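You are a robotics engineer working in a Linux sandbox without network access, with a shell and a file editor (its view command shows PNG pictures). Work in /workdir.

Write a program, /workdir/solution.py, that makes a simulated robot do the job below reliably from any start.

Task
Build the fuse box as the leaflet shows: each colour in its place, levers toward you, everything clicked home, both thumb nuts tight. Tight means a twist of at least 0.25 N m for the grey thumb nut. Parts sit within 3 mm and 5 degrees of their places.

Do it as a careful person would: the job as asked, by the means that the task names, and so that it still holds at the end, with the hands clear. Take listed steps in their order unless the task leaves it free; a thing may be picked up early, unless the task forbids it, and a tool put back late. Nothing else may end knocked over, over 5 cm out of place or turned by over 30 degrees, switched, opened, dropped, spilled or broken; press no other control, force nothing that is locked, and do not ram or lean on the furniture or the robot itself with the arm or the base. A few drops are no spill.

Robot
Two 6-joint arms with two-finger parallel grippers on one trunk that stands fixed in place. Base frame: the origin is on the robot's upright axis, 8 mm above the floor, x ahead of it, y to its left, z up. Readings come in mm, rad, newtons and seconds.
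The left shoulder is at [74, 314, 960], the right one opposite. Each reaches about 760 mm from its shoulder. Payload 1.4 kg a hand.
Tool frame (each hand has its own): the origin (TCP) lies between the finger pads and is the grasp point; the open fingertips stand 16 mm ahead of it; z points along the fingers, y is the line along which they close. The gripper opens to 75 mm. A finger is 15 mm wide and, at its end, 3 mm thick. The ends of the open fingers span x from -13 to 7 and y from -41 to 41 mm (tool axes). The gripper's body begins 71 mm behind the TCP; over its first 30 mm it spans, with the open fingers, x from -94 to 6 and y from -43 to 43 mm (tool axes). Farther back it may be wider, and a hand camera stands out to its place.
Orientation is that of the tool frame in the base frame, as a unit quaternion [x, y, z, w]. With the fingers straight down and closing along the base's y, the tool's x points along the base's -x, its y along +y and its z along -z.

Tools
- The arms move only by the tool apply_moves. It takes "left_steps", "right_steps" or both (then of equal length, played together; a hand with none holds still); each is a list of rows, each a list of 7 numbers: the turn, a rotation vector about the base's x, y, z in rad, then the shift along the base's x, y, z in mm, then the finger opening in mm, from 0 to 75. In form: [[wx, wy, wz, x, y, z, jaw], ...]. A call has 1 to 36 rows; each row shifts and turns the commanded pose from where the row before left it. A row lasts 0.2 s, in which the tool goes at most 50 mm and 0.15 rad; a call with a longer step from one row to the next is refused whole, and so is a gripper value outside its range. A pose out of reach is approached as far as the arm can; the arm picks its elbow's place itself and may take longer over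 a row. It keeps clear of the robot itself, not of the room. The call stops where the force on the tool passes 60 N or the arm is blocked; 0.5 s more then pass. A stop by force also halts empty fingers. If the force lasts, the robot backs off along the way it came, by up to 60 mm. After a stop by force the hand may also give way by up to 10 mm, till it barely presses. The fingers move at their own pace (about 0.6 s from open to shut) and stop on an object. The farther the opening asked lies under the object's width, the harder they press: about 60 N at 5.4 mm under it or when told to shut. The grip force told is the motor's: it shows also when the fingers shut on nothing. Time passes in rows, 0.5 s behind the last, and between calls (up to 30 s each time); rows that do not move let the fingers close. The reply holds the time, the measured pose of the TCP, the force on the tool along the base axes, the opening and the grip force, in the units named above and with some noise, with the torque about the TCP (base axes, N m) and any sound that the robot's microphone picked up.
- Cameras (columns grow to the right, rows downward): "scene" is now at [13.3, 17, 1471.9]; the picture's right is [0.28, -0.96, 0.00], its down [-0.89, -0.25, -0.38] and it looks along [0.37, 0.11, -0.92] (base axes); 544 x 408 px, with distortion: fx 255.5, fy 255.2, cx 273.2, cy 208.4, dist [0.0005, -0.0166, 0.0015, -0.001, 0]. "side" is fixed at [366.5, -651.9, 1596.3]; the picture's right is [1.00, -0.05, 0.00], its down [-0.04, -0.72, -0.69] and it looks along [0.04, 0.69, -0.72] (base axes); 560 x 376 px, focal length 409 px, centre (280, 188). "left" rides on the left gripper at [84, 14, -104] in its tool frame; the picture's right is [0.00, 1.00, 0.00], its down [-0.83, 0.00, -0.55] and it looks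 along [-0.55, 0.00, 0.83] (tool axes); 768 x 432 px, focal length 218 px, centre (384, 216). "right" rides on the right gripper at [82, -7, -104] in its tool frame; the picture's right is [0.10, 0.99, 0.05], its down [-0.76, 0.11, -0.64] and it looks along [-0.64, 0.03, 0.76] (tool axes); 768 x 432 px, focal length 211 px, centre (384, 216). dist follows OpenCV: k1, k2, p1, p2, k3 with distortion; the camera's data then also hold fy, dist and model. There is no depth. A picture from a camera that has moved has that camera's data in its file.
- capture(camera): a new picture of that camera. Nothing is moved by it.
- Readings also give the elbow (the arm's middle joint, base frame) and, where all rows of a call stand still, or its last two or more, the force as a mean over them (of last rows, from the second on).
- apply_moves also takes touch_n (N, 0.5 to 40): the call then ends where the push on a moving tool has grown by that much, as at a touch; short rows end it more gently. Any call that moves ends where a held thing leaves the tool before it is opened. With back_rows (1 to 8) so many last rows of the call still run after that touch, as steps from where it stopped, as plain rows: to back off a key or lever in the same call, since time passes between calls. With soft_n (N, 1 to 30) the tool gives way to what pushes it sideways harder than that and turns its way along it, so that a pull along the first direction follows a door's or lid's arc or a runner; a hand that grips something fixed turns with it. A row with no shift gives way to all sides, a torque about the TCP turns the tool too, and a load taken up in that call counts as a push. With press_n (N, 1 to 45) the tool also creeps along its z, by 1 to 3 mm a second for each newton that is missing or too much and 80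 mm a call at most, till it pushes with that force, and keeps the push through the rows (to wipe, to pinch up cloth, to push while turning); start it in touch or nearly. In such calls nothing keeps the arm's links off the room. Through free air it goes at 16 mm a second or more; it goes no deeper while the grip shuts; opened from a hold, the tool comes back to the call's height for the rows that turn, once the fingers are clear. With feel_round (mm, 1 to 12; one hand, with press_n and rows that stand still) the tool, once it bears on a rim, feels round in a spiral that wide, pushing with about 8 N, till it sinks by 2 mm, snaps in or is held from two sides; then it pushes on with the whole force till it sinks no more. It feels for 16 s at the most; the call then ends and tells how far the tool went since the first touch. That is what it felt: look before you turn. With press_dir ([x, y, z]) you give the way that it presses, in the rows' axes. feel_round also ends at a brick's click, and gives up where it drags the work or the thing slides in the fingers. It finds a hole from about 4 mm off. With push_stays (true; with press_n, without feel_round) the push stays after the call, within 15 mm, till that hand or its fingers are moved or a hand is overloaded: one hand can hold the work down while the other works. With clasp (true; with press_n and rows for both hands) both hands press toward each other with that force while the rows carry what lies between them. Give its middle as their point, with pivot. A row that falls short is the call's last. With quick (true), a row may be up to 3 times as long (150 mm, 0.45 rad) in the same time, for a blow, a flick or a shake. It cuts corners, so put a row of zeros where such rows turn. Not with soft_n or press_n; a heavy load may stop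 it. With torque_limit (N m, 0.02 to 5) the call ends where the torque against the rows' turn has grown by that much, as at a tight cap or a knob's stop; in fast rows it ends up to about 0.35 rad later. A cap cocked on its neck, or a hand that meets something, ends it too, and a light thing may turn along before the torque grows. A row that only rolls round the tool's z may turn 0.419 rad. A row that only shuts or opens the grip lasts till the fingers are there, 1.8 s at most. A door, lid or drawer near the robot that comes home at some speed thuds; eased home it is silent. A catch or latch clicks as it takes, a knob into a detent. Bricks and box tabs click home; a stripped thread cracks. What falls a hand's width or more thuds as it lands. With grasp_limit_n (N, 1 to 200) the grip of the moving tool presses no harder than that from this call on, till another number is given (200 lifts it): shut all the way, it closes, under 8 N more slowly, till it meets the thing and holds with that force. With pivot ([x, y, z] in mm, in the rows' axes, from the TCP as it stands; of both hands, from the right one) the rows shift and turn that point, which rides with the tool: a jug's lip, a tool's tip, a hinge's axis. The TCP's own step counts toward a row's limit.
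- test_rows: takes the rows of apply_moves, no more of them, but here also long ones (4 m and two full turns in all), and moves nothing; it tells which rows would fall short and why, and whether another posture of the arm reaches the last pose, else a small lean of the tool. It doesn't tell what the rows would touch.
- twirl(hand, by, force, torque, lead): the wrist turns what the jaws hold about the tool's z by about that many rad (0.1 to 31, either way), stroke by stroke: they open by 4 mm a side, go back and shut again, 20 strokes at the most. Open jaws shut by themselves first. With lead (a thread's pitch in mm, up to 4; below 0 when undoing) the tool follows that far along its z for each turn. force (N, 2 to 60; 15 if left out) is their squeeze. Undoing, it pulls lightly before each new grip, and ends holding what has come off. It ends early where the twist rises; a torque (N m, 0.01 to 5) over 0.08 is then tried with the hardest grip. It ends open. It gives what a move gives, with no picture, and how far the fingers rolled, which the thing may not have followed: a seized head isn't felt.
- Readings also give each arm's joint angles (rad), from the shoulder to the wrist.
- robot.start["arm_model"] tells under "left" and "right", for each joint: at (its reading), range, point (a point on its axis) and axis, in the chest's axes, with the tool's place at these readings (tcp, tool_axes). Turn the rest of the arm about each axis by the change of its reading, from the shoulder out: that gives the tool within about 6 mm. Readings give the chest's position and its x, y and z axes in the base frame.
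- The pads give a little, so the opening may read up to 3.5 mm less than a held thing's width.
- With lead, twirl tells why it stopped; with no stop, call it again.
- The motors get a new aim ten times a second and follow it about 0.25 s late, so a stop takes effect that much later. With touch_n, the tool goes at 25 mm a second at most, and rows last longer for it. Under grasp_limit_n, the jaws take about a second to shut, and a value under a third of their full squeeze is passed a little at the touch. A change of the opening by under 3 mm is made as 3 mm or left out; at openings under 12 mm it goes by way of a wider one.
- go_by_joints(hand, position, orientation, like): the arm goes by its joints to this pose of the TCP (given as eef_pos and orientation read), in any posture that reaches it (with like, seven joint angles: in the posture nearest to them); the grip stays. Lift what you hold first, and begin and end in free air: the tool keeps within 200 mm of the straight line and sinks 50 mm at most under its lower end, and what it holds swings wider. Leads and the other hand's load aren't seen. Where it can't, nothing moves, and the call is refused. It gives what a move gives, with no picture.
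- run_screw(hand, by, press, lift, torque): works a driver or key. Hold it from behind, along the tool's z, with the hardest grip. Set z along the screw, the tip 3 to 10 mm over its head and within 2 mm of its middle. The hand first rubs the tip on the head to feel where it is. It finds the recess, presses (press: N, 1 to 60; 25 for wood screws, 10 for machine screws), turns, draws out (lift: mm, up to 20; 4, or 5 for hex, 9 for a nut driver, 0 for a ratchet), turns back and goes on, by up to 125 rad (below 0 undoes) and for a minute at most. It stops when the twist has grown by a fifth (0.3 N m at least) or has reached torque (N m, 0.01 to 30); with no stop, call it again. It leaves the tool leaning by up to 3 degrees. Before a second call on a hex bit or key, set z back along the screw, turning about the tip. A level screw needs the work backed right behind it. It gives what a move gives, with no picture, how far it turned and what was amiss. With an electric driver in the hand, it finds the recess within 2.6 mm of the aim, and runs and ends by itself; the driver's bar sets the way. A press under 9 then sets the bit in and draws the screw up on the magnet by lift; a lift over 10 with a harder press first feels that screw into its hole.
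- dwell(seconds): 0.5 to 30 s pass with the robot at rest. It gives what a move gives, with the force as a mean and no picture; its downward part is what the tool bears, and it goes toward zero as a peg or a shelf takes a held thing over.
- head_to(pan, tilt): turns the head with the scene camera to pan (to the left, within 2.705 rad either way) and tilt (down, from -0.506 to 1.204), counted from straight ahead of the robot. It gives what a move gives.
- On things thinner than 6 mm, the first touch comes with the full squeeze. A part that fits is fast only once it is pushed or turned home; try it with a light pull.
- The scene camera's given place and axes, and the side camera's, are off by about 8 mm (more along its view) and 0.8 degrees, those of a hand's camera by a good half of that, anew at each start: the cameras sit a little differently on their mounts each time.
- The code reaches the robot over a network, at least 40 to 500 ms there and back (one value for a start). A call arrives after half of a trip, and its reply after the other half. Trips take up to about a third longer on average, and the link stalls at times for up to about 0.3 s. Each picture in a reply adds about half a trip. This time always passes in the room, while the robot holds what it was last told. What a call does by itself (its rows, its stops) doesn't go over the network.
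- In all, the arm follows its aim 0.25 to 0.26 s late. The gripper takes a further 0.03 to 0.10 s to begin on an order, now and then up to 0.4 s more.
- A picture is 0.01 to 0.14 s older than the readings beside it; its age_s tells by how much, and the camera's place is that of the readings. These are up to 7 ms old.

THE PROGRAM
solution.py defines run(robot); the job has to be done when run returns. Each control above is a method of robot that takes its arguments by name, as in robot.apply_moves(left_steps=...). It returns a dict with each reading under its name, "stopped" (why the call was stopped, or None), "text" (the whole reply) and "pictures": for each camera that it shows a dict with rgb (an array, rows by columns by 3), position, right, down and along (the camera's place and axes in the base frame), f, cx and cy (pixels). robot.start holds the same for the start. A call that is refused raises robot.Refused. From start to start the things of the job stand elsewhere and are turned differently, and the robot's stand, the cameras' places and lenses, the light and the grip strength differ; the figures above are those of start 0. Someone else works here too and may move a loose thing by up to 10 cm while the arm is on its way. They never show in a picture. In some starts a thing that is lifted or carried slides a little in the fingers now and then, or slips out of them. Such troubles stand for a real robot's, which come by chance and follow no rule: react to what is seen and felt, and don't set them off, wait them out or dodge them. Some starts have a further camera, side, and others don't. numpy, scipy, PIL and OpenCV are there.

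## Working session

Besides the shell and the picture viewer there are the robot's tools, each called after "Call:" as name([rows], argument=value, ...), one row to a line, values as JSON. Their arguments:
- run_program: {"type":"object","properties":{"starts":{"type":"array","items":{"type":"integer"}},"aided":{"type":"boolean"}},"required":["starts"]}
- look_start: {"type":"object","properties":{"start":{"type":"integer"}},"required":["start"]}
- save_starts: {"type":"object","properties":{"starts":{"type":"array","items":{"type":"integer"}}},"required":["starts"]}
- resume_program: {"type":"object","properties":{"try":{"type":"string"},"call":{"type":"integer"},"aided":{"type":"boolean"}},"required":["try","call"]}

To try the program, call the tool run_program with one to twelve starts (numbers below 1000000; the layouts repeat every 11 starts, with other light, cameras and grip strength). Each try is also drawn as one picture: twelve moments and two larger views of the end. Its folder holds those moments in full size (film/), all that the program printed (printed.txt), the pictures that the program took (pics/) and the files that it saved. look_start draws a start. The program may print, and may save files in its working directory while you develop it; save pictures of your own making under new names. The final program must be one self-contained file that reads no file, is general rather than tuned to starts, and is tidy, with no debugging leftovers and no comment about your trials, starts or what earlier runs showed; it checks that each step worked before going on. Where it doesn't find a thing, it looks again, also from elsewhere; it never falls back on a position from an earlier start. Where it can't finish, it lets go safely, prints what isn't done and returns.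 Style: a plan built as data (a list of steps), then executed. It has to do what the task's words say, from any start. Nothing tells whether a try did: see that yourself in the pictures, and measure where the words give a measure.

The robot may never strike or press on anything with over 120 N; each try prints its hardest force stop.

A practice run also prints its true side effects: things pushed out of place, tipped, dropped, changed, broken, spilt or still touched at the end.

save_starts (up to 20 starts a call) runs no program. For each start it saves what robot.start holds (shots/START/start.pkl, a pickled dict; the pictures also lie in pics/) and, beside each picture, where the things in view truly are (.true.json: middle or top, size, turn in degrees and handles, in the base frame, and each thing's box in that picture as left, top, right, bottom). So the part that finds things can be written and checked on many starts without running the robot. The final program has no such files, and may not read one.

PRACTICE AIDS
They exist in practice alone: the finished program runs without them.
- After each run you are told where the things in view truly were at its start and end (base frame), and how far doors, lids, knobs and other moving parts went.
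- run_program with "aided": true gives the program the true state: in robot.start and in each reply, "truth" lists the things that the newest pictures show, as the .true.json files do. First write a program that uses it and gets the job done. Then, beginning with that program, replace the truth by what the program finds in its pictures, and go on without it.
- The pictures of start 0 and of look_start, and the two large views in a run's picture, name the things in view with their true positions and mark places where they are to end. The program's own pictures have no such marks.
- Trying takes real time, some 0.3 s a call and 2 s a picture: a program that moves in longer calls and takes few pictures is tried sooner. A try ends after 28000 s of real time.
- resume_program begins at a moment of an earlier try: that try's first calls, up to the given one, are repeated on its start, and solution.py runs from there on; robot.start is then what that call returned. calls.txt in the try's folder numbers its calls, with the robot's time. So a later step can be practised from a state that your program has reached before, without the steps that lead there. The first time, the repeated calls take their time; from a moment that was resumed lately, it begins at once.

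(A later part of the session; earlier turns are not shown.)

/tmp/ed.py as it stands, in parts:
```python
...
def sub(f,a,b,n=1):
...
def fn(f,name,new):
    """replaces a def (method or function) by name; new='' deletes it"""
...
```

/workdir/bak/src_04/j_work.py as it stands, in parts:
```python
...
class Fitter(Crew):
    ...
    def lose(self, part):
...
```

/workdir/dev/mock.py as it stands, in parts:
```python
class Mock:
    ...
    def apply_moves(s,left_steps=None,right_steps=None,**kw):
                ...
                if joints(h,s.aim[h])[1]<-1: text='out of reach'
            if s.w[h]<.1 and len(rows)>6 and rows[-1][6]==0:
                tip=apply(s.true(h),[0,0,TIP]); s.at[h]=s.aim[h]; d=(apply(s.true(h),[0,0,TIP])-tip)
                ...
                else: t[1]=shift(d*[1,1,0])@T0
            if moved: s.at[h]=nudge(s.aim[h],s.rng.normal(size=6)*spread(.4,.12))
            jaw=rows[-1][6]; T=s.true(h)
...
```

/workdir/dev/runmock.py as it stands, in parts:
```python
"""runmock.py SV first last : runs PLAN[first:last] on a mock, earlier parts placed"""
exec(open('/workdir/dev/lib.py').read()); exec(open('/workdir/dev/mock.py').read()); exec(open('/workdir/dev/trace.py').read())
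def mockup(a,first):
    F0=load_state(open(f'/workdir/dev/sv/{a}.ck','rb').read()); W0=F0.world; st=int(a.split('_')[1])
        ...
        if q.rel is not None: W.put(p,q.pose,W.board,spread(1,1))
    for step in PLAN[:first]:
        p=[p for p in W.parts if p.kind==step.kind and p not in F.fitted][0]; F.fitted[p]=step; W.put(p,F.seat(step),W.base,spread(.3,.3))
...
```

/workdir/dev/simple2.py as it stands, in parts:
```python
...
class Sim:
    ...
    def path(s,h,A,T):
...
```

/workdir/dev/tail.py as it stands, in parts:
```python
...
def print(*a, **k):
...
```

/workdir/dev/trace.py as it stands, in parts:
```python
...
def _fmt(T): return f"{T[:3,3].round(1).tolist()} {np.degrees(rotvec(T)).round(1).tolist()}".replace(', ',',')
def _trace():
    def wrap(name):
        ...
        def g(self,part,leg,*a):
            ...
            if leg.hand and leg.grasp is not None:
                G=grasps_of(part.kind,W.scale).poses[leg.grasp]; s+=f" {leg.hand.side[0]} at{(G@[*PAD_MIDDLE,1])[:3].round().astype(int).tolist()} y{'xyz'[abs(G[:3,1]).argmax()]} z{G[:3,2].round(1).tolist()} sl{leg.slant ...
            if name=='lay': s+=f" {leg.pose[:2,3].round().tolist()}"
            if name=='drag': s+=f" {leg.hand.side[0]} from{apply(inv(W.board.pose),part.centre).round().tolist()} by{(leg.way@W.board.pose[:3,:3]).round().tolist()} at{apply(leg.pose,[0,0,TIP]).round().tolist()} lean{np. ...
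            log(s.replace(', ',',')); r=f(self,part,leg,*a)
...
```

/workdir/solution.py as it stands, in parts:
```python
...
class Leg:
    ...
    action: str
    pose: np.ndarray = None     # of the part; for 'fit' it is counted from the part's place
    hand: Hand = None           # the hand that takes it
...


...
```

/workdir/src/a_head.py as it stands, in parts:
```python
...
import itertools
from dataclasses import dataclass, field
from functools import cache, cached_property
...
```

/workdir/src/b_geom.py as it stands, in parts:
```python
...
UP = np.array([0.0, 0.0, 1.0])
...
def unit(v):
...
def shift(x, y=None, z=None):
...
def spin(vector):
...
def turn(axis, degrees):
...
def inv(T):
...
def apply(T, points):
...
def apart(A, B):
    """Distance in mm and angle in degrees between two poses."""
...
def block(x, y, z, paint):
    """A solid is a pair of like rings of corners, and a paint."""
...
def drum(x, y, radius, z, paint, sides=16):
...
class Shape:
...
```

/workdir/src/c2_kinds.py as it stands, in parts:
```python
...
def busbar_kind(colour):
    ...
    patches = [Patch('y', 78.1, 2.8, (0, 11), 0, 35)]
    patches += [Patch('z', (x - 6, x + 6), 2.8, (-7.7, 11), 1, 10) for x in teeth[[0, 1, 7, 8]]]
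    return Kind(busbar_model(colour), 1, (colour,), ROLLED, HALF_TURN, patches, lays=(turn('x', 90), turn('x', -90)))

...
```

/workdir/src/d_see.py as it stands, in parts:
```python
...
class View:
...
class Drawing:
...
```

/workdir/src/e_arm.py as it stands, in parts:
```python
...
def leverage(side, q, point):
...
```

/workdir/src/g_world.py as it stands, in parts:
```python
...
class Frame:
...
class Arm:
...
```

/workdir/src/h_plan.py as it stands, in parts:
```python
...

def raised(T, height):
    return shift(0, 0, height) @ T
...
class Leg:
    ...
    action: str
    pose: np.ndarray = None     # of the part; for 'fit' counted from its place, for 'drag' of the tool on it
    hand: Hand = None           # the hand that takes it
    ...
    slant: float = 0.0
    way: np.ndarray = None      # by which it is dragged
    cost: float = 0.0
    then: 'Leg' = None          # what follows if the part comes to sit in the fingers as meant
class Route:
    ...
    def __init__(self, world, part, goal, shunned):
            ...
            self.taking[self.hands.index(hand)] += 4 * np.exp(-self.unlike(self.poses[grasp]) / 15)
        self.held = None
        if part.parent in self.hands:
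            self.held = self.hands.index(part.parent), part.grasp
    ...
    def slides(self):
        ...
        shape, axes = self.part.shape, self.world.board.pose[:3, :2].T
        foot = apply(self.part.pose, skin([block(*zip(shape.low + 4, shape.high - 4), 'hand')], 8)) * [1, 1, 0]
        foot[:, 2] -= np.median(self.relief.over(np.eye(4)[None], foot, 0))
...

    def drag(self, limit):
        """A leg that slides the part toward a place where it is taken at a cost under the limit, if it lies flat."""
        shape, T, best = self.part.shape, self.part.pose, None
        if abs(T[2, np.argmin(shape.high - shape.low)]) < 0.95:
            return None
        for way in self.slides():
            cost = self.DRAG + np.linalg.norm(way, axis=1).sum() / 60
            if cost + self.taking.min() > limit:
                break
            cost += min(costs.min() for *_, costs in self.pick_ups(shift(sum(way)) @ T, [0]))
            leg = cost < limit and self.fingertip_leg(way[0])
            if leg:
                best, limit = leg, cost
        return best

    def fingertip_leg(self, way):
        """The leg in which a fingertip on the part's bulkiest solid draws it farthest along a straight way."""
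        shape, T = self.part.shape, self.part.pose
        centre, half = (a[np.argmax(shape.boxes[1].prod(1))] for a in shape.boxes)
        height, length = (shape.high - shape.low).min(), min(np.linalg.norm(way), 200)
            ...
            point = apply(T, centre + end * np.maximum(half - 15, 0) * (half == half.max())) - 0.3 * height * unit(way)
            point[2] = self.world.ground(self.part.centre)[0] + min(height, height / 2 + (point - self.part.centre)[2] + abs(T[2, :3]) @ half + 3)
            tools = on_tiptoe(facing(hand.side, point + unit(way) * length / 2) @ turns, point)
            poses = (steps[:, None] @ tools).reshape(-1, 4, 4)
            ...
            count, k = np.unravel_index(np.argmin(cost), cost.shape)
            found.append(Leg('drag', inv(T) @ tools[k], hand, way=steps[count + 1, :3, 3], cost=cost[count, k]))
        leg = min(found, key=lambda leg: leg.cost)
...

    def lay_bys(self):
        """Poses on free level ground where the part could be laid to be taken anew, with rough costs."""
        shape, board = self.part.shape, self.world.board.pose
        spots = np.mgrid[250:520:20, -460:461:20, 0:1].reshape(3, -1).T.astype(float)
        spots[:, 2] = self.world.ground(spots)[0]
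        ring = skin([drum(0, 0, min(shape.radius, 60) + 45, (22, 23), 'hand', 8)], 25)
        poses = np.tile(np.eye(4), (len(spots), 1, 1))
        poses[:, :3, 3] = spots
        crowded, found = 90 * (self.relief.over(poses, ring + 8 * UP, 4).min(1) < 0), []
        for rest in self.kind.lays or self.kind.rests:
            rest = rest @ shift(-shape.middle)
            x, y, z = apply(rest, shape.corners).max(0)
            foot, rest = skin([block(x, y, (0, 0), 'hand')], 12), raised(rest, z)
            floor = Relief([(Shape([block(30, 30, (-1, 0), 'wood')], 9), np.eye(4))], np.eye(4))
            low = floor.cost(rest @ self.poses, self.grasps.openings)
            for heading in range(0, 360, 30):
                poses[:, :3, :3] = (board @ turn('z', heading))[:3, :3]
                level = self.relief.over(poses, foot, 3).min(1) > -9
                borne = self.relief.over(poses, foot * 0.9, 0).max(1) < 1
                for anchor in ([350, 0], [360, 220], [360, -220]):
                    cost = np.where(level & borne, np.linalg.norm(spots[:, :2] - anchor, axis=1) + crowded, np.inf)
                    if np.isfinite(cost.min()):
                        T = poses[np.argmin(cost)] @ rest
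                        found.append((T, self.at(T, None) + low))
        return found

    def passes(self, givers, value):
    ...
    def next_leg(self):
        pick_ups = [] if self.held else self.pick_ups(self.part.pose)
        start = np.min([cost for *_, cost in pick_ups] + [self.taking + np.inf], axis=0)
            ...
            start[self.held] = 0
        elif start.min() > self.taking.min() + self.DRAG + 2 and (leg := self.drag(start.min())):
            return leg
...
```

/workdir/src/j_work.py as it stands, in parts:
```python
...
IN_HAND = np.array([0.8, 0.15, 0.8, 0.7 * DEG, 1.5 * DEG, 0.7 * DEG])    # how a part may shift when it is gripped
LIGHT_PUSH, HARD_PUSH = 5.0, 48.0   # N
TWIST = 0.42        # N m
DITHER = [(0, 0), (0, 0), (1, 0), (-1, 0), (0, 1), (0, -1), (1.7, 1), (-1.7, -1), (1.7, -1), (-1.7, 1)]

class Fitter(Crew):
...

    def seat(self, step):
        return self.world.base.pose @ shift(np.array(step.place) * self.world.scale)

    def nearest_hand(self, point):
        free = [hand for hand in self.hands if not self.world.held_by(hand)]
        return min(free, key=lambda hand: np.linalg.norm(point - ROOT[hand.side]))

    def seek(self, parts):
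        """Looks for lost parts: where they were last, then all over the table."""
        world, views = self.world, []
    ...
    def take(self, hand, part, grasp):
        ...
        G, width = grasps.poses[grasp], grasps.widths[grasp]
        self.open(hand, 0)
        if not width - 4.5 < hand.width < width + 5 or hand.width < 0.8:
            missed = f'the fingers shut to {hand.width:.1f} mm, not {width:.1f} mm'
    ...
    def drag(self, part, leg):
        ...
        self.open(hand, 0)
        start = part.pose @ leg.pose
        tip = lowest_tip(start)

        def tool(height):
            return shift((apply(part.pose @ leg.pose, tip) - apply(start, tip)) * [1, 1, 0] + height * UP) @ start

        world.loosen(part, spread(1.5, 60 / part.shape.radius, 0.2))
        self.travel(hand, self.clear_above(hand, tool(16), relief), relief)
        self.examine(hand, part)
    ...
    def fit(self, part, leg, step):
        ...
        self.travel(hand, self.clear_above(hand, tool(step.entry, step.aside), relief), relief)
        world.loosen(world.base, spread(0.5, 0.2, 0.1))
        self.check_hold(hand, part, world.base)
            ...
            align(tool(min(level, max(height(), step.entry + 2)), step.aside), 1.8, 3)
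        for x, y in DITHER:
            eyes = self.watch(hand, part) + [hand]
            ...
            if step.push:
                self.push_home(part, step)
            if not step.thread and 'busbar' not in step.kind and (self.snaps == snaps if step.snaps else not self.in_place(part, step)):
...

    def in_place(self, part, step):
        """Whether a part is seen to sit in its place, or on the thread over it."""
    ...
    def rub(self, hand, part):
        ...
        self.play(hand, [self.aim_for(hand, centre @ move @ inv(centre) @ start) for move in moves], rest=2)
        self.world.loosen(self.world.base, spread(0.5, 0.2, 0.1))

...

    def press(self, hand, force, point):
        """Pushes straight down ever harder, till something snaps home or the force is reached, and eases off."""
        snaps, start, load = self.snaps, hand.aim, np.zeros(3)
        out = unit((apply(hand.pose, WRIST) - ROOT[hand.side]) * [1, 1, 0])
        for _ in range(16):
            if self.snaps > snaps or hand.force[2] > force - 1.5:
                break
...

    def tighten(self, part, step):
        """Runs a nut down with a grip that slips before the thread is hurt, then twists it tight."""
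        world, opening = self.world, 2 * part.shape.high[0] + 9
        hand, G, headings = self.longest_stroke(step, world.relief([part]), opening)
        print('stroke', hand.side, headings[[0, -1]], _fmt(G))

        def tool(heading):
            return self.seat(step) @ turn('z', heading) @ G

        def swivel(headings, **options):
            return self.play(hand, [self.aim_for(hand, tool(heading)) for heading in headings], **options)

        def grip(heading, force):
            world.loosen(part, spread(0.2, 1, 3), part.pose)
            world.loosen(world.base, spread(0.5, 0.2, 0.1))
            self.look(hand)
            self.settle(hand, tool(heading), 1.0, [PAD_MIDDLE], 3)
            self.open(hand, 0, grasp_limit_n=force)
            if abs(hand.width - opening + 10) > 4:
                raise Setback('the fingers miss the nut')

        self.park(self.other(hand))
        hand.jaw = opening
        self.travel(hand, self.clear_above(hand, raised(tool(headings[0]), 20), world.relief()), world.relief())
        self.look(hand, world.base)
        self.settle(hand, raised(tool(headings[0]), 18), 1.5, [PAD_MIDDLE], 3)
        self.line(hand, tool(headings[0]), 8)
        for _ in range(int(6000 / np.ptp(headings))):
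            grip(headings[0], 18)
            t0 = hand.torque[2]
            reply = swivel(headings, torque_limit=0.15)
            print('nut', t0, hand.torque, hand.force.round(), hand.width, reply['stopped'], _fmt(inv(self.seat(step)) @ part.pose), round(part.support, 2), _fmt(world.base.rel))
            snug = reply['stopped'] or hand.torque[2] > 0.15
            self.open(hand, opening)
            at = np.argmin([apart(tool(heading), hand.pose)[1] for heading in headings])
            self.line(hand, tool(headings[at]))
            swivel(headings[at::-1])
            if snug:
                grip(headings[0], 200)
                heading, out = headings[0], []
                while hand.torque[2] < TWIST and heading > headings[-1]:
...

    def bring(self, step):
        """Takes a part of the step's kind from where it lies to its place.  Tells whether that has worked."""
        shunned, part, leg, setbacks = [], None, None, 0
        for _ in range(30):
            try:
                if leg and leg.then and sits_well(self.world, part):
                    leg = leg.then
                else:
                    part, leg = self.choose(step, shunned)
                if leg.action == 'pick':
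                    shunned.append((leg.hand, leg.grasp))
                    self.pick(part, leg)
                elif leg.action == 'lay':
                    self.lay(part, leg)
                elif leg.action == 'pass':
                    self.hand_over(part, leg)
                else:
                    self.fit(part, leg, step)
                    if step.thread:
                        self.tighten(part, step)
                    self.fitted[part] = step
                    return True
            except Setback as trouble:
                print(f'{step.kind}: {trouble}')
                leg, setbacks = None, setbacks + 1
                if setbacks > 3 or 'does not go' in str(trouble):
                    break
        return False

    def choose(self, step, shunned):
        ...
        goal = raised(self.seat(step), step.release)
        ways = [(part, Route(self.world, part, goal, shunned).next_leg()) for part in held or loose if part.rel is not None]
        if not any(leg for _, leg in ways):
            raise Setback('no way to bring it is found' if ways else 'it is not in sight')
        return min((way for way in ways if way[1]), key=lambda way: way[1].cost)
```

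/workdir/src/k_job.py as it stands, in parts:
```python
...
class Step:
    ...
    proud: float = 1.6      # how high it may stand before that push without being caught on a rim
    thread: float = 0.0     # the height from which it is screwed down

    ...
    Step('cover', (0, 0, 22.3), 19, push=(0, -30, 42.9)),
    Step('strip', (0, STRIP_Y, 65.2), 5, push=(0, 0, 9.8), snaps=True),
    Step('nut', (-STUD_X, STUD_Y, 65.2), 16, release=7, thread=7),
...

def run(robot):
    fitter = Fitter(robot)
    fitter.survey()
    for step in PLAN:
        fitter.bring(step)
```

```bash
cd /workdir && cat > /tmp/e.py <<'EOF'
import sys; sys.path.insert(0,'/workdir/dev')
from ed import *
sub('h_plan',"""# of the part; for 'fit' counted from its place, for 'drag' of the tool on it""","# of the part; for 'fit' it is counted from the part's place")
sub('h_plan',"""    way: np.ndarray = None      # by which it is dragged
""","""    tool: np.ndarray = None     # the tool's pose on it, and the way by which it is dragged
    way: np.ndarray = None
""")
sub('h_plan','''def raised(T, height):''','''def flat_pose(world, part):
    """A part's pose, set exactly on the ground, if it is seen to lie there on its broadest face."""
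    T, size = part.pose, part.shape.high - part.shape.low
    normal = T[:3, size.argmin()] * np.sign(T[2, size.argmin()])
    centre = np.r_[part.centre[:2], world.ground(part.centre)[0] + size.min() / 2]
    flat = pose(spin(np.cross(normal, UP)) @ T[:3, :3], centre) @ shift(-part.shape.middle)
    return flat if normal[2] > 0.98 and abs(apply(flat - T, part.shape.corners)[:, 2]).max() < 5 else None


def raised(T, height):''')
sub('h_plan',"""        self.held = None
        if part.parent in self.hands:""","""        self.held, self.flat = None, flat_pose(world, part)
        if part.parent in self.hands:""")
sub('h_plan',"foot = apply(self.part.pose, skin(","foot = apply(self.flat, skin(")
fn('h_plan','drag','''
    def drag(self, limit):
        """A leg that slides the part toward a place where it is taken at a cost under the limit."""
        best = None
        for way in self.slides():
            cost = self.DRAG + np.linalg.norm(way, axis=1).sum() / 60
            if cost + self.taking.min() > limit:
                break
            cost += min(costs.min() for *_, costs in self.pick_ups(shift(sum(way)) @ self.flat, [0]))
            leg = cost < limit and self.fingertip_leg(way[0])
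            if leg:
                best, limit = leg, cost
        return best
''')
sub('h_plan',"        shape, T = self.part.shape, self.part.pose\n        centre, half","        shape, T = self.part.shape, self.flat\n        own = Relief([(shape, T)], np.eye(4))\n        centre, half")
sub('h_plan',"            point[2] = self.world.ground(self.part.centre)[0] + min(height, height / 2 + (point - self.part.centre)[2] + abs(T[2, :3]) @ half + 3)\n","            point[2] -= own.over(np.eye(4)[None], point[None], 2)[0, 0]\n")
sub('h_plan',"Leg('drag', inv(T) @ tools[k], hand, way=","Leg('drag', T, hand, tool=tools[k], way=")
sub('h_plan',"self.pick_ups(self.part.pose)","self.pick_ups(self.part.pose if self.flat is None else self.flat)")
sub('h_plan',"elif start.min() > self.taking.min()","elif self.flat is not None and start.min() > self.taking.min()")
sub('j_work',"""        start = part.pose @ leg.pose
        tip = lowest_tip(start)

        def tool(height):
            return shift((apply(part.pose @ leg.pose, tip) - apply(start, tip)) * [1, 1, 0] + height * UP) @ start

        world.loosen(part, spread(1.5, 60 / part.shape.radius, 0.2))
""","""        world.put(part, leg.pose, world.board, spread(2, 80 / part.shape.radius, 0.15))
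        tip = lowest_tip(leg.tool)

        def tool(height):
            moved = apply(part.pose @ inv(leg.pose) @ leg.tool - leg.tool, tip)
            return shift(moved * [1, 1, 0] + height * UP) @ leg.tool

""")
sub('h_plan','''    def lay_bys(self):
        """Poses on free level ground where the part could be laid to be taken anew, with rough costs."""
        shape, board = self.part.shape, self.world.board.pose
        spots = np.mgrid[250:520:20, -460:461:20, 0:1].reshape(3, -1).T.astype(float)
        spots[:, 2] = self.world.ground(spots)[0]
        ring = skin([drum(0, 0, min(shape.radius, 60) + 45, (22, 23), 'hand', 8)], 25)
        poses = np.tile(np.eye(4), (len(spots), 1, 1))
        poses[:, :3, 3] = spots
        crowded, found = 90 * (self.relief.over(poses, ring + 8 * UP, 4).min(1) < 0), []
        for rest in self.kind.lays or self.kind.rests:
            rest = rest @ shift(-shape.middle)
            x, y, z = apply(rest, shape.corners).max(0)
            foot, rest = skin([block(x, y, (0, 0), 'hand')], 12), raised(rest, z)
            floor = Relief([(Shape([block(30, 30, (-1, 0), 'wood')], 9), np.eye(4))], np.eye(4))
            low = floor.cost(rest @ self.poses, self.grasps.openings)
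            for heading in range(0, 360, 30):
                poses[:, :3, :3] = (board @ turn('z', heading))[:3, :3]
                level = self.relief.over(poses, foot, 3).min(1) > -9
                borne = self.relief.over(poses, foot * 0.9, 0).max(1) < 1
                for anchor in ([350, 0], [360, 220], [360, -220]):
                    cost = np.where(level & borne, np.linalg.norm(spots[:, :2] - anchor, axis=1) + crowded, np.inf)
                    if np.isfinite(cost.min()):
                        T = poses[np.argmin(cost)] @ rest
                        found.append((T, self.at(T, None) + low))
        return found
''','''    def free_places(self, rest):
        """Poses on free level ground for the part, lying in this way."""
        shape, board = self.part.shape, self.world.board.pose
        spots = np.mgrid[250:520:20, -460:461:20, 0:1].reshape(3, -1).T.astype(float)
        spots[:, 2] = self.world.ground(spots)[0]
        poses = np.array([shift(spot) for spot in spots])
        ring = skin([drum(0, 0, min(shape.radius, 60) + 45, (30, 31), 'hand', 8)], 25)
        crowded = 90 * (self.relief.over(poses, ring, 4).min(1) < 0)
        foot = skin([block(*abs(apply(rest, shape.corners)[:, :2]).max(0), (0, 0), 'hand')], 12)
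        for heading in range(0, 360, 30):
            poses[:, :3, :3] = (board @ turn('z', heading))[:3, :3]
            level = self.relief.over(poses, foot, 3).min(1) > -9
            borne = self.relief.over(poses, foot * 0.9, 0).max(1) < 1
            for anchor in ([350, 0], [360, 220], [360, -220]):
                cost = np.where(level & borne, np.linalg.norm(spots[:, :2] - anchor, axis=1) + crowded, np.inf)
                if np.isfinite(cost.min()):
                    yield poses[np.argmin(cost)] @ rest

    def resting(self, turned):
        """The pose of the part, so turned, on level ground at the origin."""
        T = pose(turned[:3, :3]) @ shift(-self.part.shape.middle)
        return raised(T, -apply(T, self.part.shape.corners)[:, 2].min())

    def lay_bys(self):
        """Poses in which the part could be laid to be taken anew, with rough costs."""
        floor = Relief([(Shape([block(270, 270, (-9, 0), 'wood')]), np.eye(4))], np.eye(4))
        for rest in map(self.resting, self.kind.lays or self.kind.rests):
            low = floor.cost(rest @ self.poses, self.grasps.openings)
            yield from ((T, self.at(T, None) + low) for T in self.free_places(rest))

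    def put_down(self):
        """A leg that lays a held part on free ground, as low as it can be brought, however it then falls."""
        hand, found = self.part.parent, []
        for pitch in range(-60, 46, 15):
            rest = self.resting(turn('y', 180 - pitch) @ self.part.rel)
            rest = raised(rest, max(2 - apply(rest @ inv(self.part.rel), hand.fingers.shape.corners)[:, 2].min(), 0))
            poses = np.array(list(self.free_places(rest))).reshape(-1, 4, 4)
            tools = poses @ inv(self.part.rel)
            costs = reach_cost(hand, tools) + self.relief.cost(tools, hand.width + 9) + apply(rest, self.part.shape.middle)[2] / 3
            found += [Leg('lay', T, cost=cost) for T, cost in zip(poses, costs)]
        return min(found, key=lambda leg: leg.cost)
''')
fn('j_work','seat','''
    def seat(self, step):
        """The place for a step's part, counted from the base or from the fitted part that bears it."""
        place = np.array(step.place) * self.world.scale
        for part, done in self.fitted.items():
            if done.kind == step.on:
                return part.pose @ shift(place - np.array(done.place) * self.world.scale)
        return self.world.base.pose @ shift(place)
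''')
s=open('/workdir/src/j_work.py').read()
a=s.index("        for x, y in DITHER:"); b=s.index("    def in_place")
s=s[:a]+'''        vain_pushes = 0
        for x, y in DITHER:
            eyes = self.watch(hand, part) + [hand]
            for tolerance in (1.0, 0.6):
                look()
                align(tool(step.entry, x + step.aside / 10, y), tolerance)
            self.lower(hand, tool(step.release)[2, 3])
            if height() > step.release + step.proud:
                self.rub(hand, part)
                self.lower(hand, tool(step.release)[2, 3])
            world.loosen(part, IN_HAND, hand.pose @ shift(PAD_MIDDLE))
            look()
            if height() < step.release + 4.5:
                self.park(self.other(hand))
                force = min(HARD_PUSH, 4 / abs(leverage(hand.side, hand.arm.q, PAD_MIDDLE)[3:, 2]).max())
                if not step.snaps or self.snaps > snaps or self.press(hand, force, PAD_MIDDLE):
                    break
                vain_pushes += 1
                if force < 0.9 * HARD_PUSH or vain_pushes == 3:
                    break
            self.step(hand, (tool(max(step.entry + 1, height() + 3))[2, 3] - self.aimed_pose(hand)[2, 3]) * UP, 6)
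            self.jog(1.0)
            self.check_hold(hand, part, world.base)
        else:
            self.lay(part, Route(world, part, None, []).put_down())
            raise Setback(f'the {part.kind} does not go into its place')
        self.ease(hand)
        self.let_go(hand, part, world.base, self.seat(step) @ shift(0, 0, step.thread) @ leg.pose)

        def home():
            return self.snaps > snaps if step.snaps else self.in_place(part, step)

        if step.push and not home():
            self.push_home(part, step)
        if not home():
            raise Setback(f'the {part.kind} is not home')

    def jog(self, size):
        """Allows for the box, and the cover on it, having been pushed a little."""
        for thing in [self.world.base, *(part for part in self.fitted if part.kind == 'cover')]:
            self.world.loosen(thing, spread(size, 0.4 * size, 0.1))

'''+s[b:]
s=s.replace("self.world.loosen(self.world.base, spread(0.5, 0.2, 0.1))","self.jog(0.5)").replace("world.loosen(world.base, spread(0.5, 0.2, 0.1))","self.jog(0.5)")
open('/workdir/src/j_work.py','w').write(s)
fn('j_work','push_home','''
    def touch(self, hands, thing, points, avoided=None):
        """Sets a hand's shut fingertips on one of some points of a thing, clear of the other hand's `avoided` poses."""
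        world, relief, ways = self.world, self.world.relief(), []
        turns = np.array([turn('x', side) @ turn('y', -pitch) @ turn('z', roll) @ shift(0, 0, -TIP)
                          for side in (-20, 0, 20) for pitch in range(0, 51, 5) for roll in range(-90, 91, 15)])
        for hand, point in itertools.product(hands, points):
            poses = facing(hand.side, apply(thing.pose, point)) @ turns
            cost = reach_cost(hand, poses) + relief.cost(raised(poses, 5), 0) + 8 * (1 + poses[:, 2, 2]) + abs(poses[:, 2, 1])
            if avoided is not None:
                room = least_gap(arm_balls(hand.side, poses), arm_balls(self.other(hand).side, avoided)).min(1)
                cost += np.where(room > 35, 100 / np.maximum(room, 35), np.inf)
            ways.append((cost.min(), hand, inv(thing.pose) @ poses[np.argmin(cost)]))
        cost, hand, G = min(ways, key=lambda way: way[0])
        if not np.isfinite(cost):
            return None
        self.park(self.other(hand))
        self.open(hand, 0)
        high = self.clear_above(hand, thing.pose @ G, relief)
        height = high[2, 3] - (thing.pose @ G)[2, 3]
        self.travel(hand, high, relief)
        self.look(hand, world.base)
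        self.settle(hand, raised(thing.pose @ G, height - 5), 1.0, [[0, 0, TIP]])
        self.step(hand, (5 - height) * UP, 4)
        self.lower(hand, hand.pose[2, 3] - 8)
        return hand

    def push_home(self, part, step):
        """Pushes a part down with shut fingertips."""
        world = self.world
        proud = part.centre[2] - apply(self.seat(step), part.shape.middle)[2]
        point = apply(inv(part.pose) @ raised(self.seat(step), proud), np.array(step.push) * world.scale)
        hand = self.touch(self.hands, part, [point])
        if hand:
            self.press(hand, HARD_PUSH if step.snaps else FIRM_PUSH, [0, 0, TIP])
            self.step(hand, 25 * UP)
            world.put(part, raised(part.pose, -proud), world.base, spread(2, 2))
            self.look(hand, world.base)

    @contextmanager
    def pressing(self, hand, force, point):
        """Pushes straight down ever harder, till something snaps home or the force is reached, and later eases off."""
        snaps, start, load = self.snaps, hand.aim, np.zeros(3)
        out = unit((apply(hand.pose, WRIST) - ROOT[hand.side]) * [1, 1, 0])
        try:
            for _ in range(16):
                if self.snaps > snaps or hand.force[2] > force - 1.5:
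                    break
                aside = hand.force * [1, 1, 0] - 0.75 * out * (out @ hand.force)    # friction shows most along the arm
                load += min(4.5, force - hand.force[2]) * UP - 0.6 * aside
                self.play(hand, between(hand.aim, braced(hand.side, start, load, point), 5, 2.5), rest=2)
            yield
        finally:
            self.play(hand, between(hand.aim, start, 8, 4), rest=2)
''')
fn('j_work','press','''
    def press(self, hand, force, point):
        snaps = self.snaps
        with self.pressing(hand, force, point):
            return self.snaps > snaps
''')
sub('j_work',"LIGHT_PUSH, HARD_PUSH = 5.0, 48.0   # N","LIGHT_PUSH, FIRM_PUSH, HARD_PUSH = 5.0, 18.0, 48.0      # N")
sub('j_work',"TWIST = 0.42        # N m","SNUG, TIGHT = 0.18, 0.42        # N m")
sub('a_head',"from dataclasses import dataclass, field","from contextlib import contextmanager, nullcontext, suppress\nfrom dataclasses import dataclass")
sub('j_work',"        self.open(hand, 0)\n        if not width - 4.5","        self.open(hand, 0, grasp_limit_n=200)\n        if not width - 4.5")
fn('j_work','tighten','''
    def tighten(self, part, step):
        """Screws a nut down while the other hand holds the box."""
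        world, opening = self.world, 2 * part.shape.high[0] + 9
        hand, G, headings = self.longest_stroke(step, world.relief([part]), opening)
        cover = next(thing for thing in self.fitted if thing.kind == 'cover')

        def tool(heading):
            return self.seat(step) @ turn('z', heading) @ G

        stroke = np.array([raised(tool(heading), height) for heading in headings for height in (0, 50)])
        helper = self.touch([self.other(hand)], cover, np.array(HOLD_POINTS) * world.scale, stroke)
        if not helper:
            self.park(self.other(hand))
        with self.pressing(helper, FIRM_PUSH, [0, 0, TIP]) if helper else nullcontext():
            hand.jaw = opening
            self.travel(hand, self.clear_above(hand, raised(tool(headings[0]), 20), world.relief()), world.relief())
            self.look(hand, world.base)
            self.settle(hand, raised(tool(headings[0]), 18), 1.5, [PAD_MIDDLE], 3)
            self.line(hand, tool(headings[0]), 8)
            tight = any(self.turn_nut(hand, part, tool, headings, turned > 8 * 360)
                        for turned in np.arange(0, 11 * 360, np.ptp(headings)))
            self.line(hand, self.clear_above(hand, raised(self.aimed_pose(hand), 20), world.relief()), 10)
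            self.park(hand)
        if not tight:
            raise Setback('the nut does not get tight')

    def turn_nut(self, hand, part, tool, headings, overdue):
        """One stroke with a grip that slips before the thread is hurt, and a hard one if the nut is snug."""
        opening = hand.jaw

        def swivel(headings, **options):
            return self.play(hand, [self.aim_for(hand, tool(heading)) for heading in headings], **options)

        def grip(force):
            self.world.loosen(part, spread(0.2, 0.3, 3), part.pose)
            self.jog(0.3)
            self.look(hand)
            self.settle(hand, tool(headings[0]), 1.5, [PAD_MIDDLE], 2)
            self.open(hand, 0, grasp_limit_n=force)

        def go_back():
            self.open(hand, opening)
            at = np.argmin([apart(tool(heading), hand.pose)[1] for heading in headings])
            aims = [self.aim_for(hand, tool(heading)) for heading in headings[at::-1]]
            self.play(hand, between(hand.aim, aims[0], 20) + aims[1:])

        grip(18)
        snug = swivel(headings, torque_limit=SNUG + 0.04)['stopped'] or hand.torque[2] > SNUG or overdue
        print('nut', hand.torque, hand.force.round(), hand.width, snug, _fmt(inv(tool(0)) @ part.pose), _fmt(self.world.base.rel))
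        go_back()
        if not snug:
            return False
        grip(200)
        twists = [0.0]
        for heading in np.arange(headings[0], headings[-1], -2.0)[1:]:
            swivel([heading], rest=2)
            twists.append(hand.torque[2])
            if np.mean(twists[-2:]) >= TIGHT or len(twists) > 8 and max(twists[-3:]) < SNUG - 0.04:
                break
        print('final', twists)
        if np.mean(twists[-2:]) < TIGHT:
            go_back()
            return False
        swivel([heading + 2])
        self.open(hand, opening)
        return True
''')
sub('j_work',"DITHER = [","HOLD_POINTS = [(x, -68, 42.9) for x in (-100, -50, 0, 50, 100)]     # on the cover\nDITHER = [")
fn('j_work','bring','''
    def bring(self, step):
        """Takes a part of the step's kind from where it lies to its place.  Tells whether that has worked."""
        actions = {'drag': self.drag, 'pick': self.pick, 'lay': self.lay, 'pass': self.hand_over}
        shunned, part, leg, setbacks = [], None, None, 0
        for _ in range(60):
            try:
                if leg and leg.then and sits_well(self.world, part):
                    leg = leg.then
                else:
                    part, leg = self.choose(step, shunned)
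                if leg.action == 'pick':
                    shunned.append((leg.hand, leg.grasp))
                if leg.action in actions:
                    actions[leg.action](part, leg)
                    continue
                self.fit(part, leg, step)
                if step.thread:
                    self.tighten(part, step)
                self.fitted[part] = step
                return True
            except Setback as trouble:
                print(f'{step.kind}: {trouble}')
                leg, setbacks = None, setbacks + 1
                if setbacks > PATIENCE:
                    break
        return False
''')
sub('j_work',"DITHER = [","PATIENCE = 4        # setbacks in one step\nDITHER = [")
sub('j_work',"""        ways = [(part, Route(self.world, part, goal, shunned).next_leg()) for part in held or loose if part.rel is not None]
        if not any(leg for _, leg in ways):
            raise Setback('no way to bring it is found' if ways else 'it is not in sight')
        return min((way for way in ways if way[1]), key=lambda way: way[1].cost)
""","""        routes = [Route(self.world, part, goal, shunned) for part in held or loose if part.rel is not None]
        ways = [(route.part, leg) for route in routes if (leg := route.next_leg())]
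        if ways:
            return min(ways, key=lambda way: way[1].cost)
        if held:
            return held[0], routes[0].put_down()
        for route in routes:
            self.world.lose(route.part)
        raise Setback('no way to bring it is found' if routes else 'it is not in sight')

    def withdraw(self):
        \"\"\"Lays down what the hands hold, and takes them away from the work.\"\"\"
        for hand in sorted(self.hands, key=lambda hand: not self.world.held_by(hand)):
            with suppress(Setback):
                self.check_grip(hand)
                if part := self.world.held_by(hand):
                    self.lay(part, Route(self.world, part, None, []).put_down())
            with suppress(Setback):
                self.open(hand, max(hand.width + 9, 15))
                self.park(hand)
""")
sub('h_plan',"""            if leg:
                best, limit = leg, cost
""","""            if leg:
                best, limit, leg.cost = leg, cost, cost + self.LAY
""")
sub('k_job',"    thread: float = 0.0 ","    on: str = None          # the fitted part that bears it, if that has some play\n    thread: float = 0.0 ")
sub('k_job',"push=(0, 0, 9.8), snaps=True)","push=(0, 0, 9.8), snaps=True, proud=4.5, on='cover')")
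fn('k_job','run','''
def run(robot):
    fitter, steps = Fitter(robot), list(PLAN)
    try:
        fitter.survey()
        while steps and fitter.bring(steps[0]):
            steps.pop(0)
        fitter.withdraw()
    except Setback as trouble:
        print(trouble)
    print('Not fitted: ' + ', '.join(step.kind for step in steps) if steps else 'The fuse box is built.')
''')
EOF
python3 /tmp/e.py; cat > dev/mk.sh <<'EOF'
#!/bin/bash
# mk.sh first last svs... : mock in two processes
export OMP_NUM_THREADS=1; a=$1; b=$2; shift; shift
printf '%s\n' "$@" | xargs -P2 -I{} sh -c "timeout 500 python3 /workdir/dev/runmock.py $a $b {} > /tmp/m_{}.txt 2>&1"
for s in "$@"; do grep -hv -e "^   off" -e "^nut \[" -e "^final" /tmp/m_$s.txt | sed 's/^\[0\] //' | cut -c1-150 | uniq | tail -${N:-20}; done
EOF
chmod +x dev/mk.sh; dev/mk.sh 13 15 9_5 12_7 12_4 17_0 14_2 15_1 11_9 9_10 17_3
```

```text
blue busbar drag c22.9 r from[-137.0,225.0,-9.0] by[-20.0,-0.0,0.0] at[706.0,-3.0,737.0] lean98
blue busbar drag c22.5 l from[-157.0,225.0,-9.0] by[-190.0,-0.0,0.0] at[709.0,16.0,737.0] lean98
blue busbar: the blue busbar is not where it was
blue busbar drag c22.9 r from[-142.0,225.0,-10.0] by[-10.0,-0.0,0.0] at[707.0,2.0,737.0] lean98
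blue busbar: the blue busbar is not where it was
blue busbar drag c22.5 l from[-158.0,225.0,-10.0] by[-190.0,-0.0,0.0] at[709.0,18.0,737.0] lean98
blue busbar drag c19.4 l from[-345.0,219.0,-8.0] by[-160.0,-0.0,0.0] at[728.0,204.0,737.0] lean98
blue busbar: the blue busbar is not where it was
blue busbar drag c22.9 r from[-141.0,225.0,-10.0] by[-10.0,-0.0,0.0] at[707.0,1.0,737.0] lean98
blue busbar: the blue busbar is not where it was
blue busbar drag c22.5 l from[-158.0,225.0,-10.0] by[-190.0,-0.0,0.0] at[709.0,18.0,737.0] lean98
blue busbar: the blue busbar is not where it was
FAILED blue busbar
brown busbar pick c41.6 r at[-70,-5,2] yz z[0.3,1.0,0.0] sl-10 lean15
brown busbar: the fingers shut to 10.4 mm, not 17.9 mm
brown busbar pick c42.9 r at[50,6,2] yz z[-0.5,-0.9,0.0] sl10 lean30
brown busbar: the fingers shut to 10.4 mm, not 17.9 mm
brown busbar: no way to bring it is found
FAILED brown busbar
start 9_5 calls 91 pics 56 time 43
blue busbar: no way to bring it is found
FAILED blue busbar
brown busbar pick c6.3 l at[0,0,9] yy z[-0.3,0.0,-1.0] sl-20 lean15
brown busbar fit c0.0
start 12_7 calls 39 pics 28 time 30
blue busbar pick c18.1 l at[46,0,10] yy z[-0.7,0.0,-0.7] sl-27 lean45
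blue busbar fit c0.0
brown busbar pick c12.7 l at[0,0,10] yy z[0.7,0.0,-0.7] sl20 lean45
brown busbar fit c0.0
start 12_4 calls 39 pics 24 time 8
blue busbar pick c37.7 l at[70,-5,2] yz z[0.3,1.0,0.0] sl-5 lean15
blue busbar: the fingers shut to 11.0 mm, not 18.7 mm
blue busbar pick c43.4 l at[-52,4,2] yz z[-0.0,-1.0,0.0] sl10 lean0
blue busbar: the fingers shut to 10.8 mm, not 18.7 mm
blue busbar pick c44.4 l at[52,-6,2] yz z[0.3,1.0,0.0] sl-10 lean15
blue busbar: the fingers shut to 10.8 mm, not 18.7 mm
blue busbar pick c44.9 l at[52,-4,2] yz z[0.0,1.0,0.0] sl-10 lean0
blue busbar lay c0.0 [312.0,0.0]
<string>:15: RuntimeWarning: invalid value encountered in arccos
blue busbar pick c20.6 r at[70,-4,2] yz z[0.0,1.0,0.0] sl0 leannan
blue busbar hand_over c0.0 l at[0,0,9] yy z[0.3,0.0,-1.0] sl0.0 lean49
blue busbar fit c0.3
brown busbar pick c4.1 l at[-47,0,10] yy z[0.3,0.0,-1.0] sl5 lean14
brown busbar fit c0.0
start 17_0 calls 101 pics 58 time 26
blue busbar pick c30.8 l at[53,-4,2] yz z[0.0,1.0,0.0] sl0 lean0
blue busbar lay c0.0 [312.0,-80.0]
blue busbar pick c20.4 r at[71,-4,2] yz z[0.0,1.0,0.0] sl0 lean0
blue busbar hand_over c0.0 l at[0,0,9] yy z[0.3,0.0,-1.0] sl0.0 lean49
blue busbar fit c0.3
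brown busbar pick c2.0 l at[0,0,7] yy z[0.0,0.0,-1.0] sl5 lean2
brown busbar fit c0.0
start 14_2 calls 67 pics 37 time 14
blue busbar pick c5.4 l at[0,0,7] yy z[0.0,0.0,-1.0] sl20 lean3
blue busbar fit c0.0
brown busbar: no way to bring it is found
FAILED brown busbar
start 15_1 calls 35 pics 28 time 17
blue busbar drag c25.9 l from[43.0,207.0,-7.0] by[-200.0,-0.0,0.0] at[698.0,220.0,738.0] lean100
blue busbar drag c22.5 l from[-157.0,207.0,-8.0] by[-200.0,-0.0,0.0] at[658.0,416.0,738.0] lean101
blue busbar drag c19.2 l from[-357.0,207.0,-8.0] by[-140.0,-0.0,0.0] at[617.0,612.0,739.0] lean100
blue busbar drag c16.9 l from[-497.0,207.0,-8.0] by[-0.0,-120.0,0.0] at[588.0,750.0,739.0] lean100
blue busbar: the blue busbar is not where it was
blue busbar drag c16.9 l from[-497.0,207.0,-7.0] by[-0.0,-120.0,0.0] at[588.0,749.0,739.0] lean100
blue busbar: the blue busbar is not where it was
blue busbar drag c16.9 l from[-497.0,207.0,-7.0] by[-0.0,-120.0,0.0] at[588.0,749.0,738.0] lean100
blue busbar: the blue busbar is not where it was
blue busbar drag c16.9 l from[-497.0,207.0,-7.0] by[-0.0,-120.0,0.0] at[588.0,749.0,738.0] lean100
blue busbar: the blue busbar is not where it was
blue busbar drag c16.9 l from[-497.0,207.0,-7.0] by[-0.0,-120.0,0.0] at[588.0,749.0,738.0] lean100
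blue busbar: the blue busbar is not where it was
FAILED blue busbar
brown busbar pick c34.6 l at[68,-7,2] yz z[-0.5,0.9,0.0] sl-5 lean30
brown busbar hand_over c0.0 r at[-68,0,10] yy z[0.7,0.0,-0.7] sl0.0 lean63
brown busbar fit c7.2
start 11_9 calls 111 pics 59 time 37
blue busbar pick c14.9 l at[48,0,10] yy z[-0.3,0.0,-1.0] sl-27 lean15
blue busbar fit c0.0
brown busbar pick c8.3 l at[0,0,9] yy z[0.3,0.0,-1.0] sl20 lean17
brown busbar fit c0.0
start 9_10 calls 43 pics 24 time 9
blue busbar: no way to bring it is found
FAILED blue busbar
brown busbar pick c7.2 r at[-23,0,10] yy z[0.3,0.0,-1.0] sl-20 lean17
brown busbar fit c0.0
start 17_3 calls 37 pics 28 time 18
```

```bash
cd /workdir && cat > /tmp/e.py <<'EOF'
import sys; sys.path.insert(0,'/workdir/dev')
from ed import *
s=open('/workdir/dev/mock.py').read(); a=s.index("            if s.w[h]<.1 and len(rows)>6"); b=s.index("            if moved: s.at[h]"); open('/workdir/dev/mock.py','w').write(s[:a]+s[b:])
sub('/workdir/dev/runmock.py',"def mockup(a,first):","""_drag=Fitter.drag; _braced=braced; PEND=[]
def _d(self,part,leg): PEND[:]=[(min((t for t in self.robot.things if t[0]==part.kind),key=lambda t:apart(t[1],part.pose)[0]),leg.way)]; _drag(self,part,leg)
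def braced(*a):
    while PEND: t,w=PEND.pop(); t[1]=shift(w)@t[1]
    return _braced(*a)
Fitter.drag=_d
def topview(F,name='a',extra=()):
    W=F.world; v=View(dict(rgb=np.zeros((420,1200,3),np.uint8),f=3000,cx=600,cy=290,right=[1,0,0],down=[0,-1,0],along=[0,0,-1],position=[0,0,3000])); v.pose=W.board.pose@v.pose
    return np.clip(Drawing(v,W.items()[:-1]+list(extra)).rgb,0,255).astype(np.uint8)
def mockup(a,first):""")
sub('/workdir/dev/runmock.py',"    for step in PLAN[:first]:","""        if q.rel is not None and flat_pose(W,p) is not None: W.put(p,flat_pose(W,p),W.board,spread(1,1))
    for step in PLAN[:first]:""")
sub('/workdir/dev/trace.py',"at{apply(leg.pose,[0,0,TIP]).round().tolist()} lean{np.degrees(np.arccos(-(part.pose@leg.pose)[2,2])):.0f}","at{apply(inv(leg.pose)@leg.tool,[0,0,TIP]).round().tolist()} lean{np.degrees(np.arccos(-leg.tool[2,2])):.0f}")
sub('/workdir/dev/trace.py',"np.arccos(-(leg.pose@G)[2,2])","np.arccos(-.99999*(leg.pose@G)[2,2])")
sub('c2_kinds',"(-7.7, 11), 1, 10)","(-7.7, 11), 1)")
EOF
python3 /tmp/e.py; ./q "
sys.argv=['x']; exec(open('dev/runmock.py').read())
ims=[]
for a,k in (('12_7','blue'),('15_1','brown'),('17_3','blue'),('9_5','brown')):
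    F,M=mockup(a,13+(k=='brown')); W=F.world; p=[p for p in W.parts if p.kind==k+' busbar'][0]; R=Route(W,p,F.seat(PLAN[13]),[]); ims.append(topview(F))
    if R.flat is None: print(a,'not flat'); continue
    S=R.slides(); E=np.array([sum(w)@W.board.pose[:3,:3] for w in S]).reshape(-1,3); print(a,len(S),E.min(0,initial=0),E.max(0,initial=0))
sheet(ims,1,'a')"
```

```text
12_7 139 [-680. -200.    0.] [200. 180.   0.]
15_1 0 [0. 0. 0.] [0. 0. 0.]
17_3 0 [0. 0. 0.] [0. 0. 0.]
9_5 0 [0. 0. 0.] [0. 0. 0.]
```

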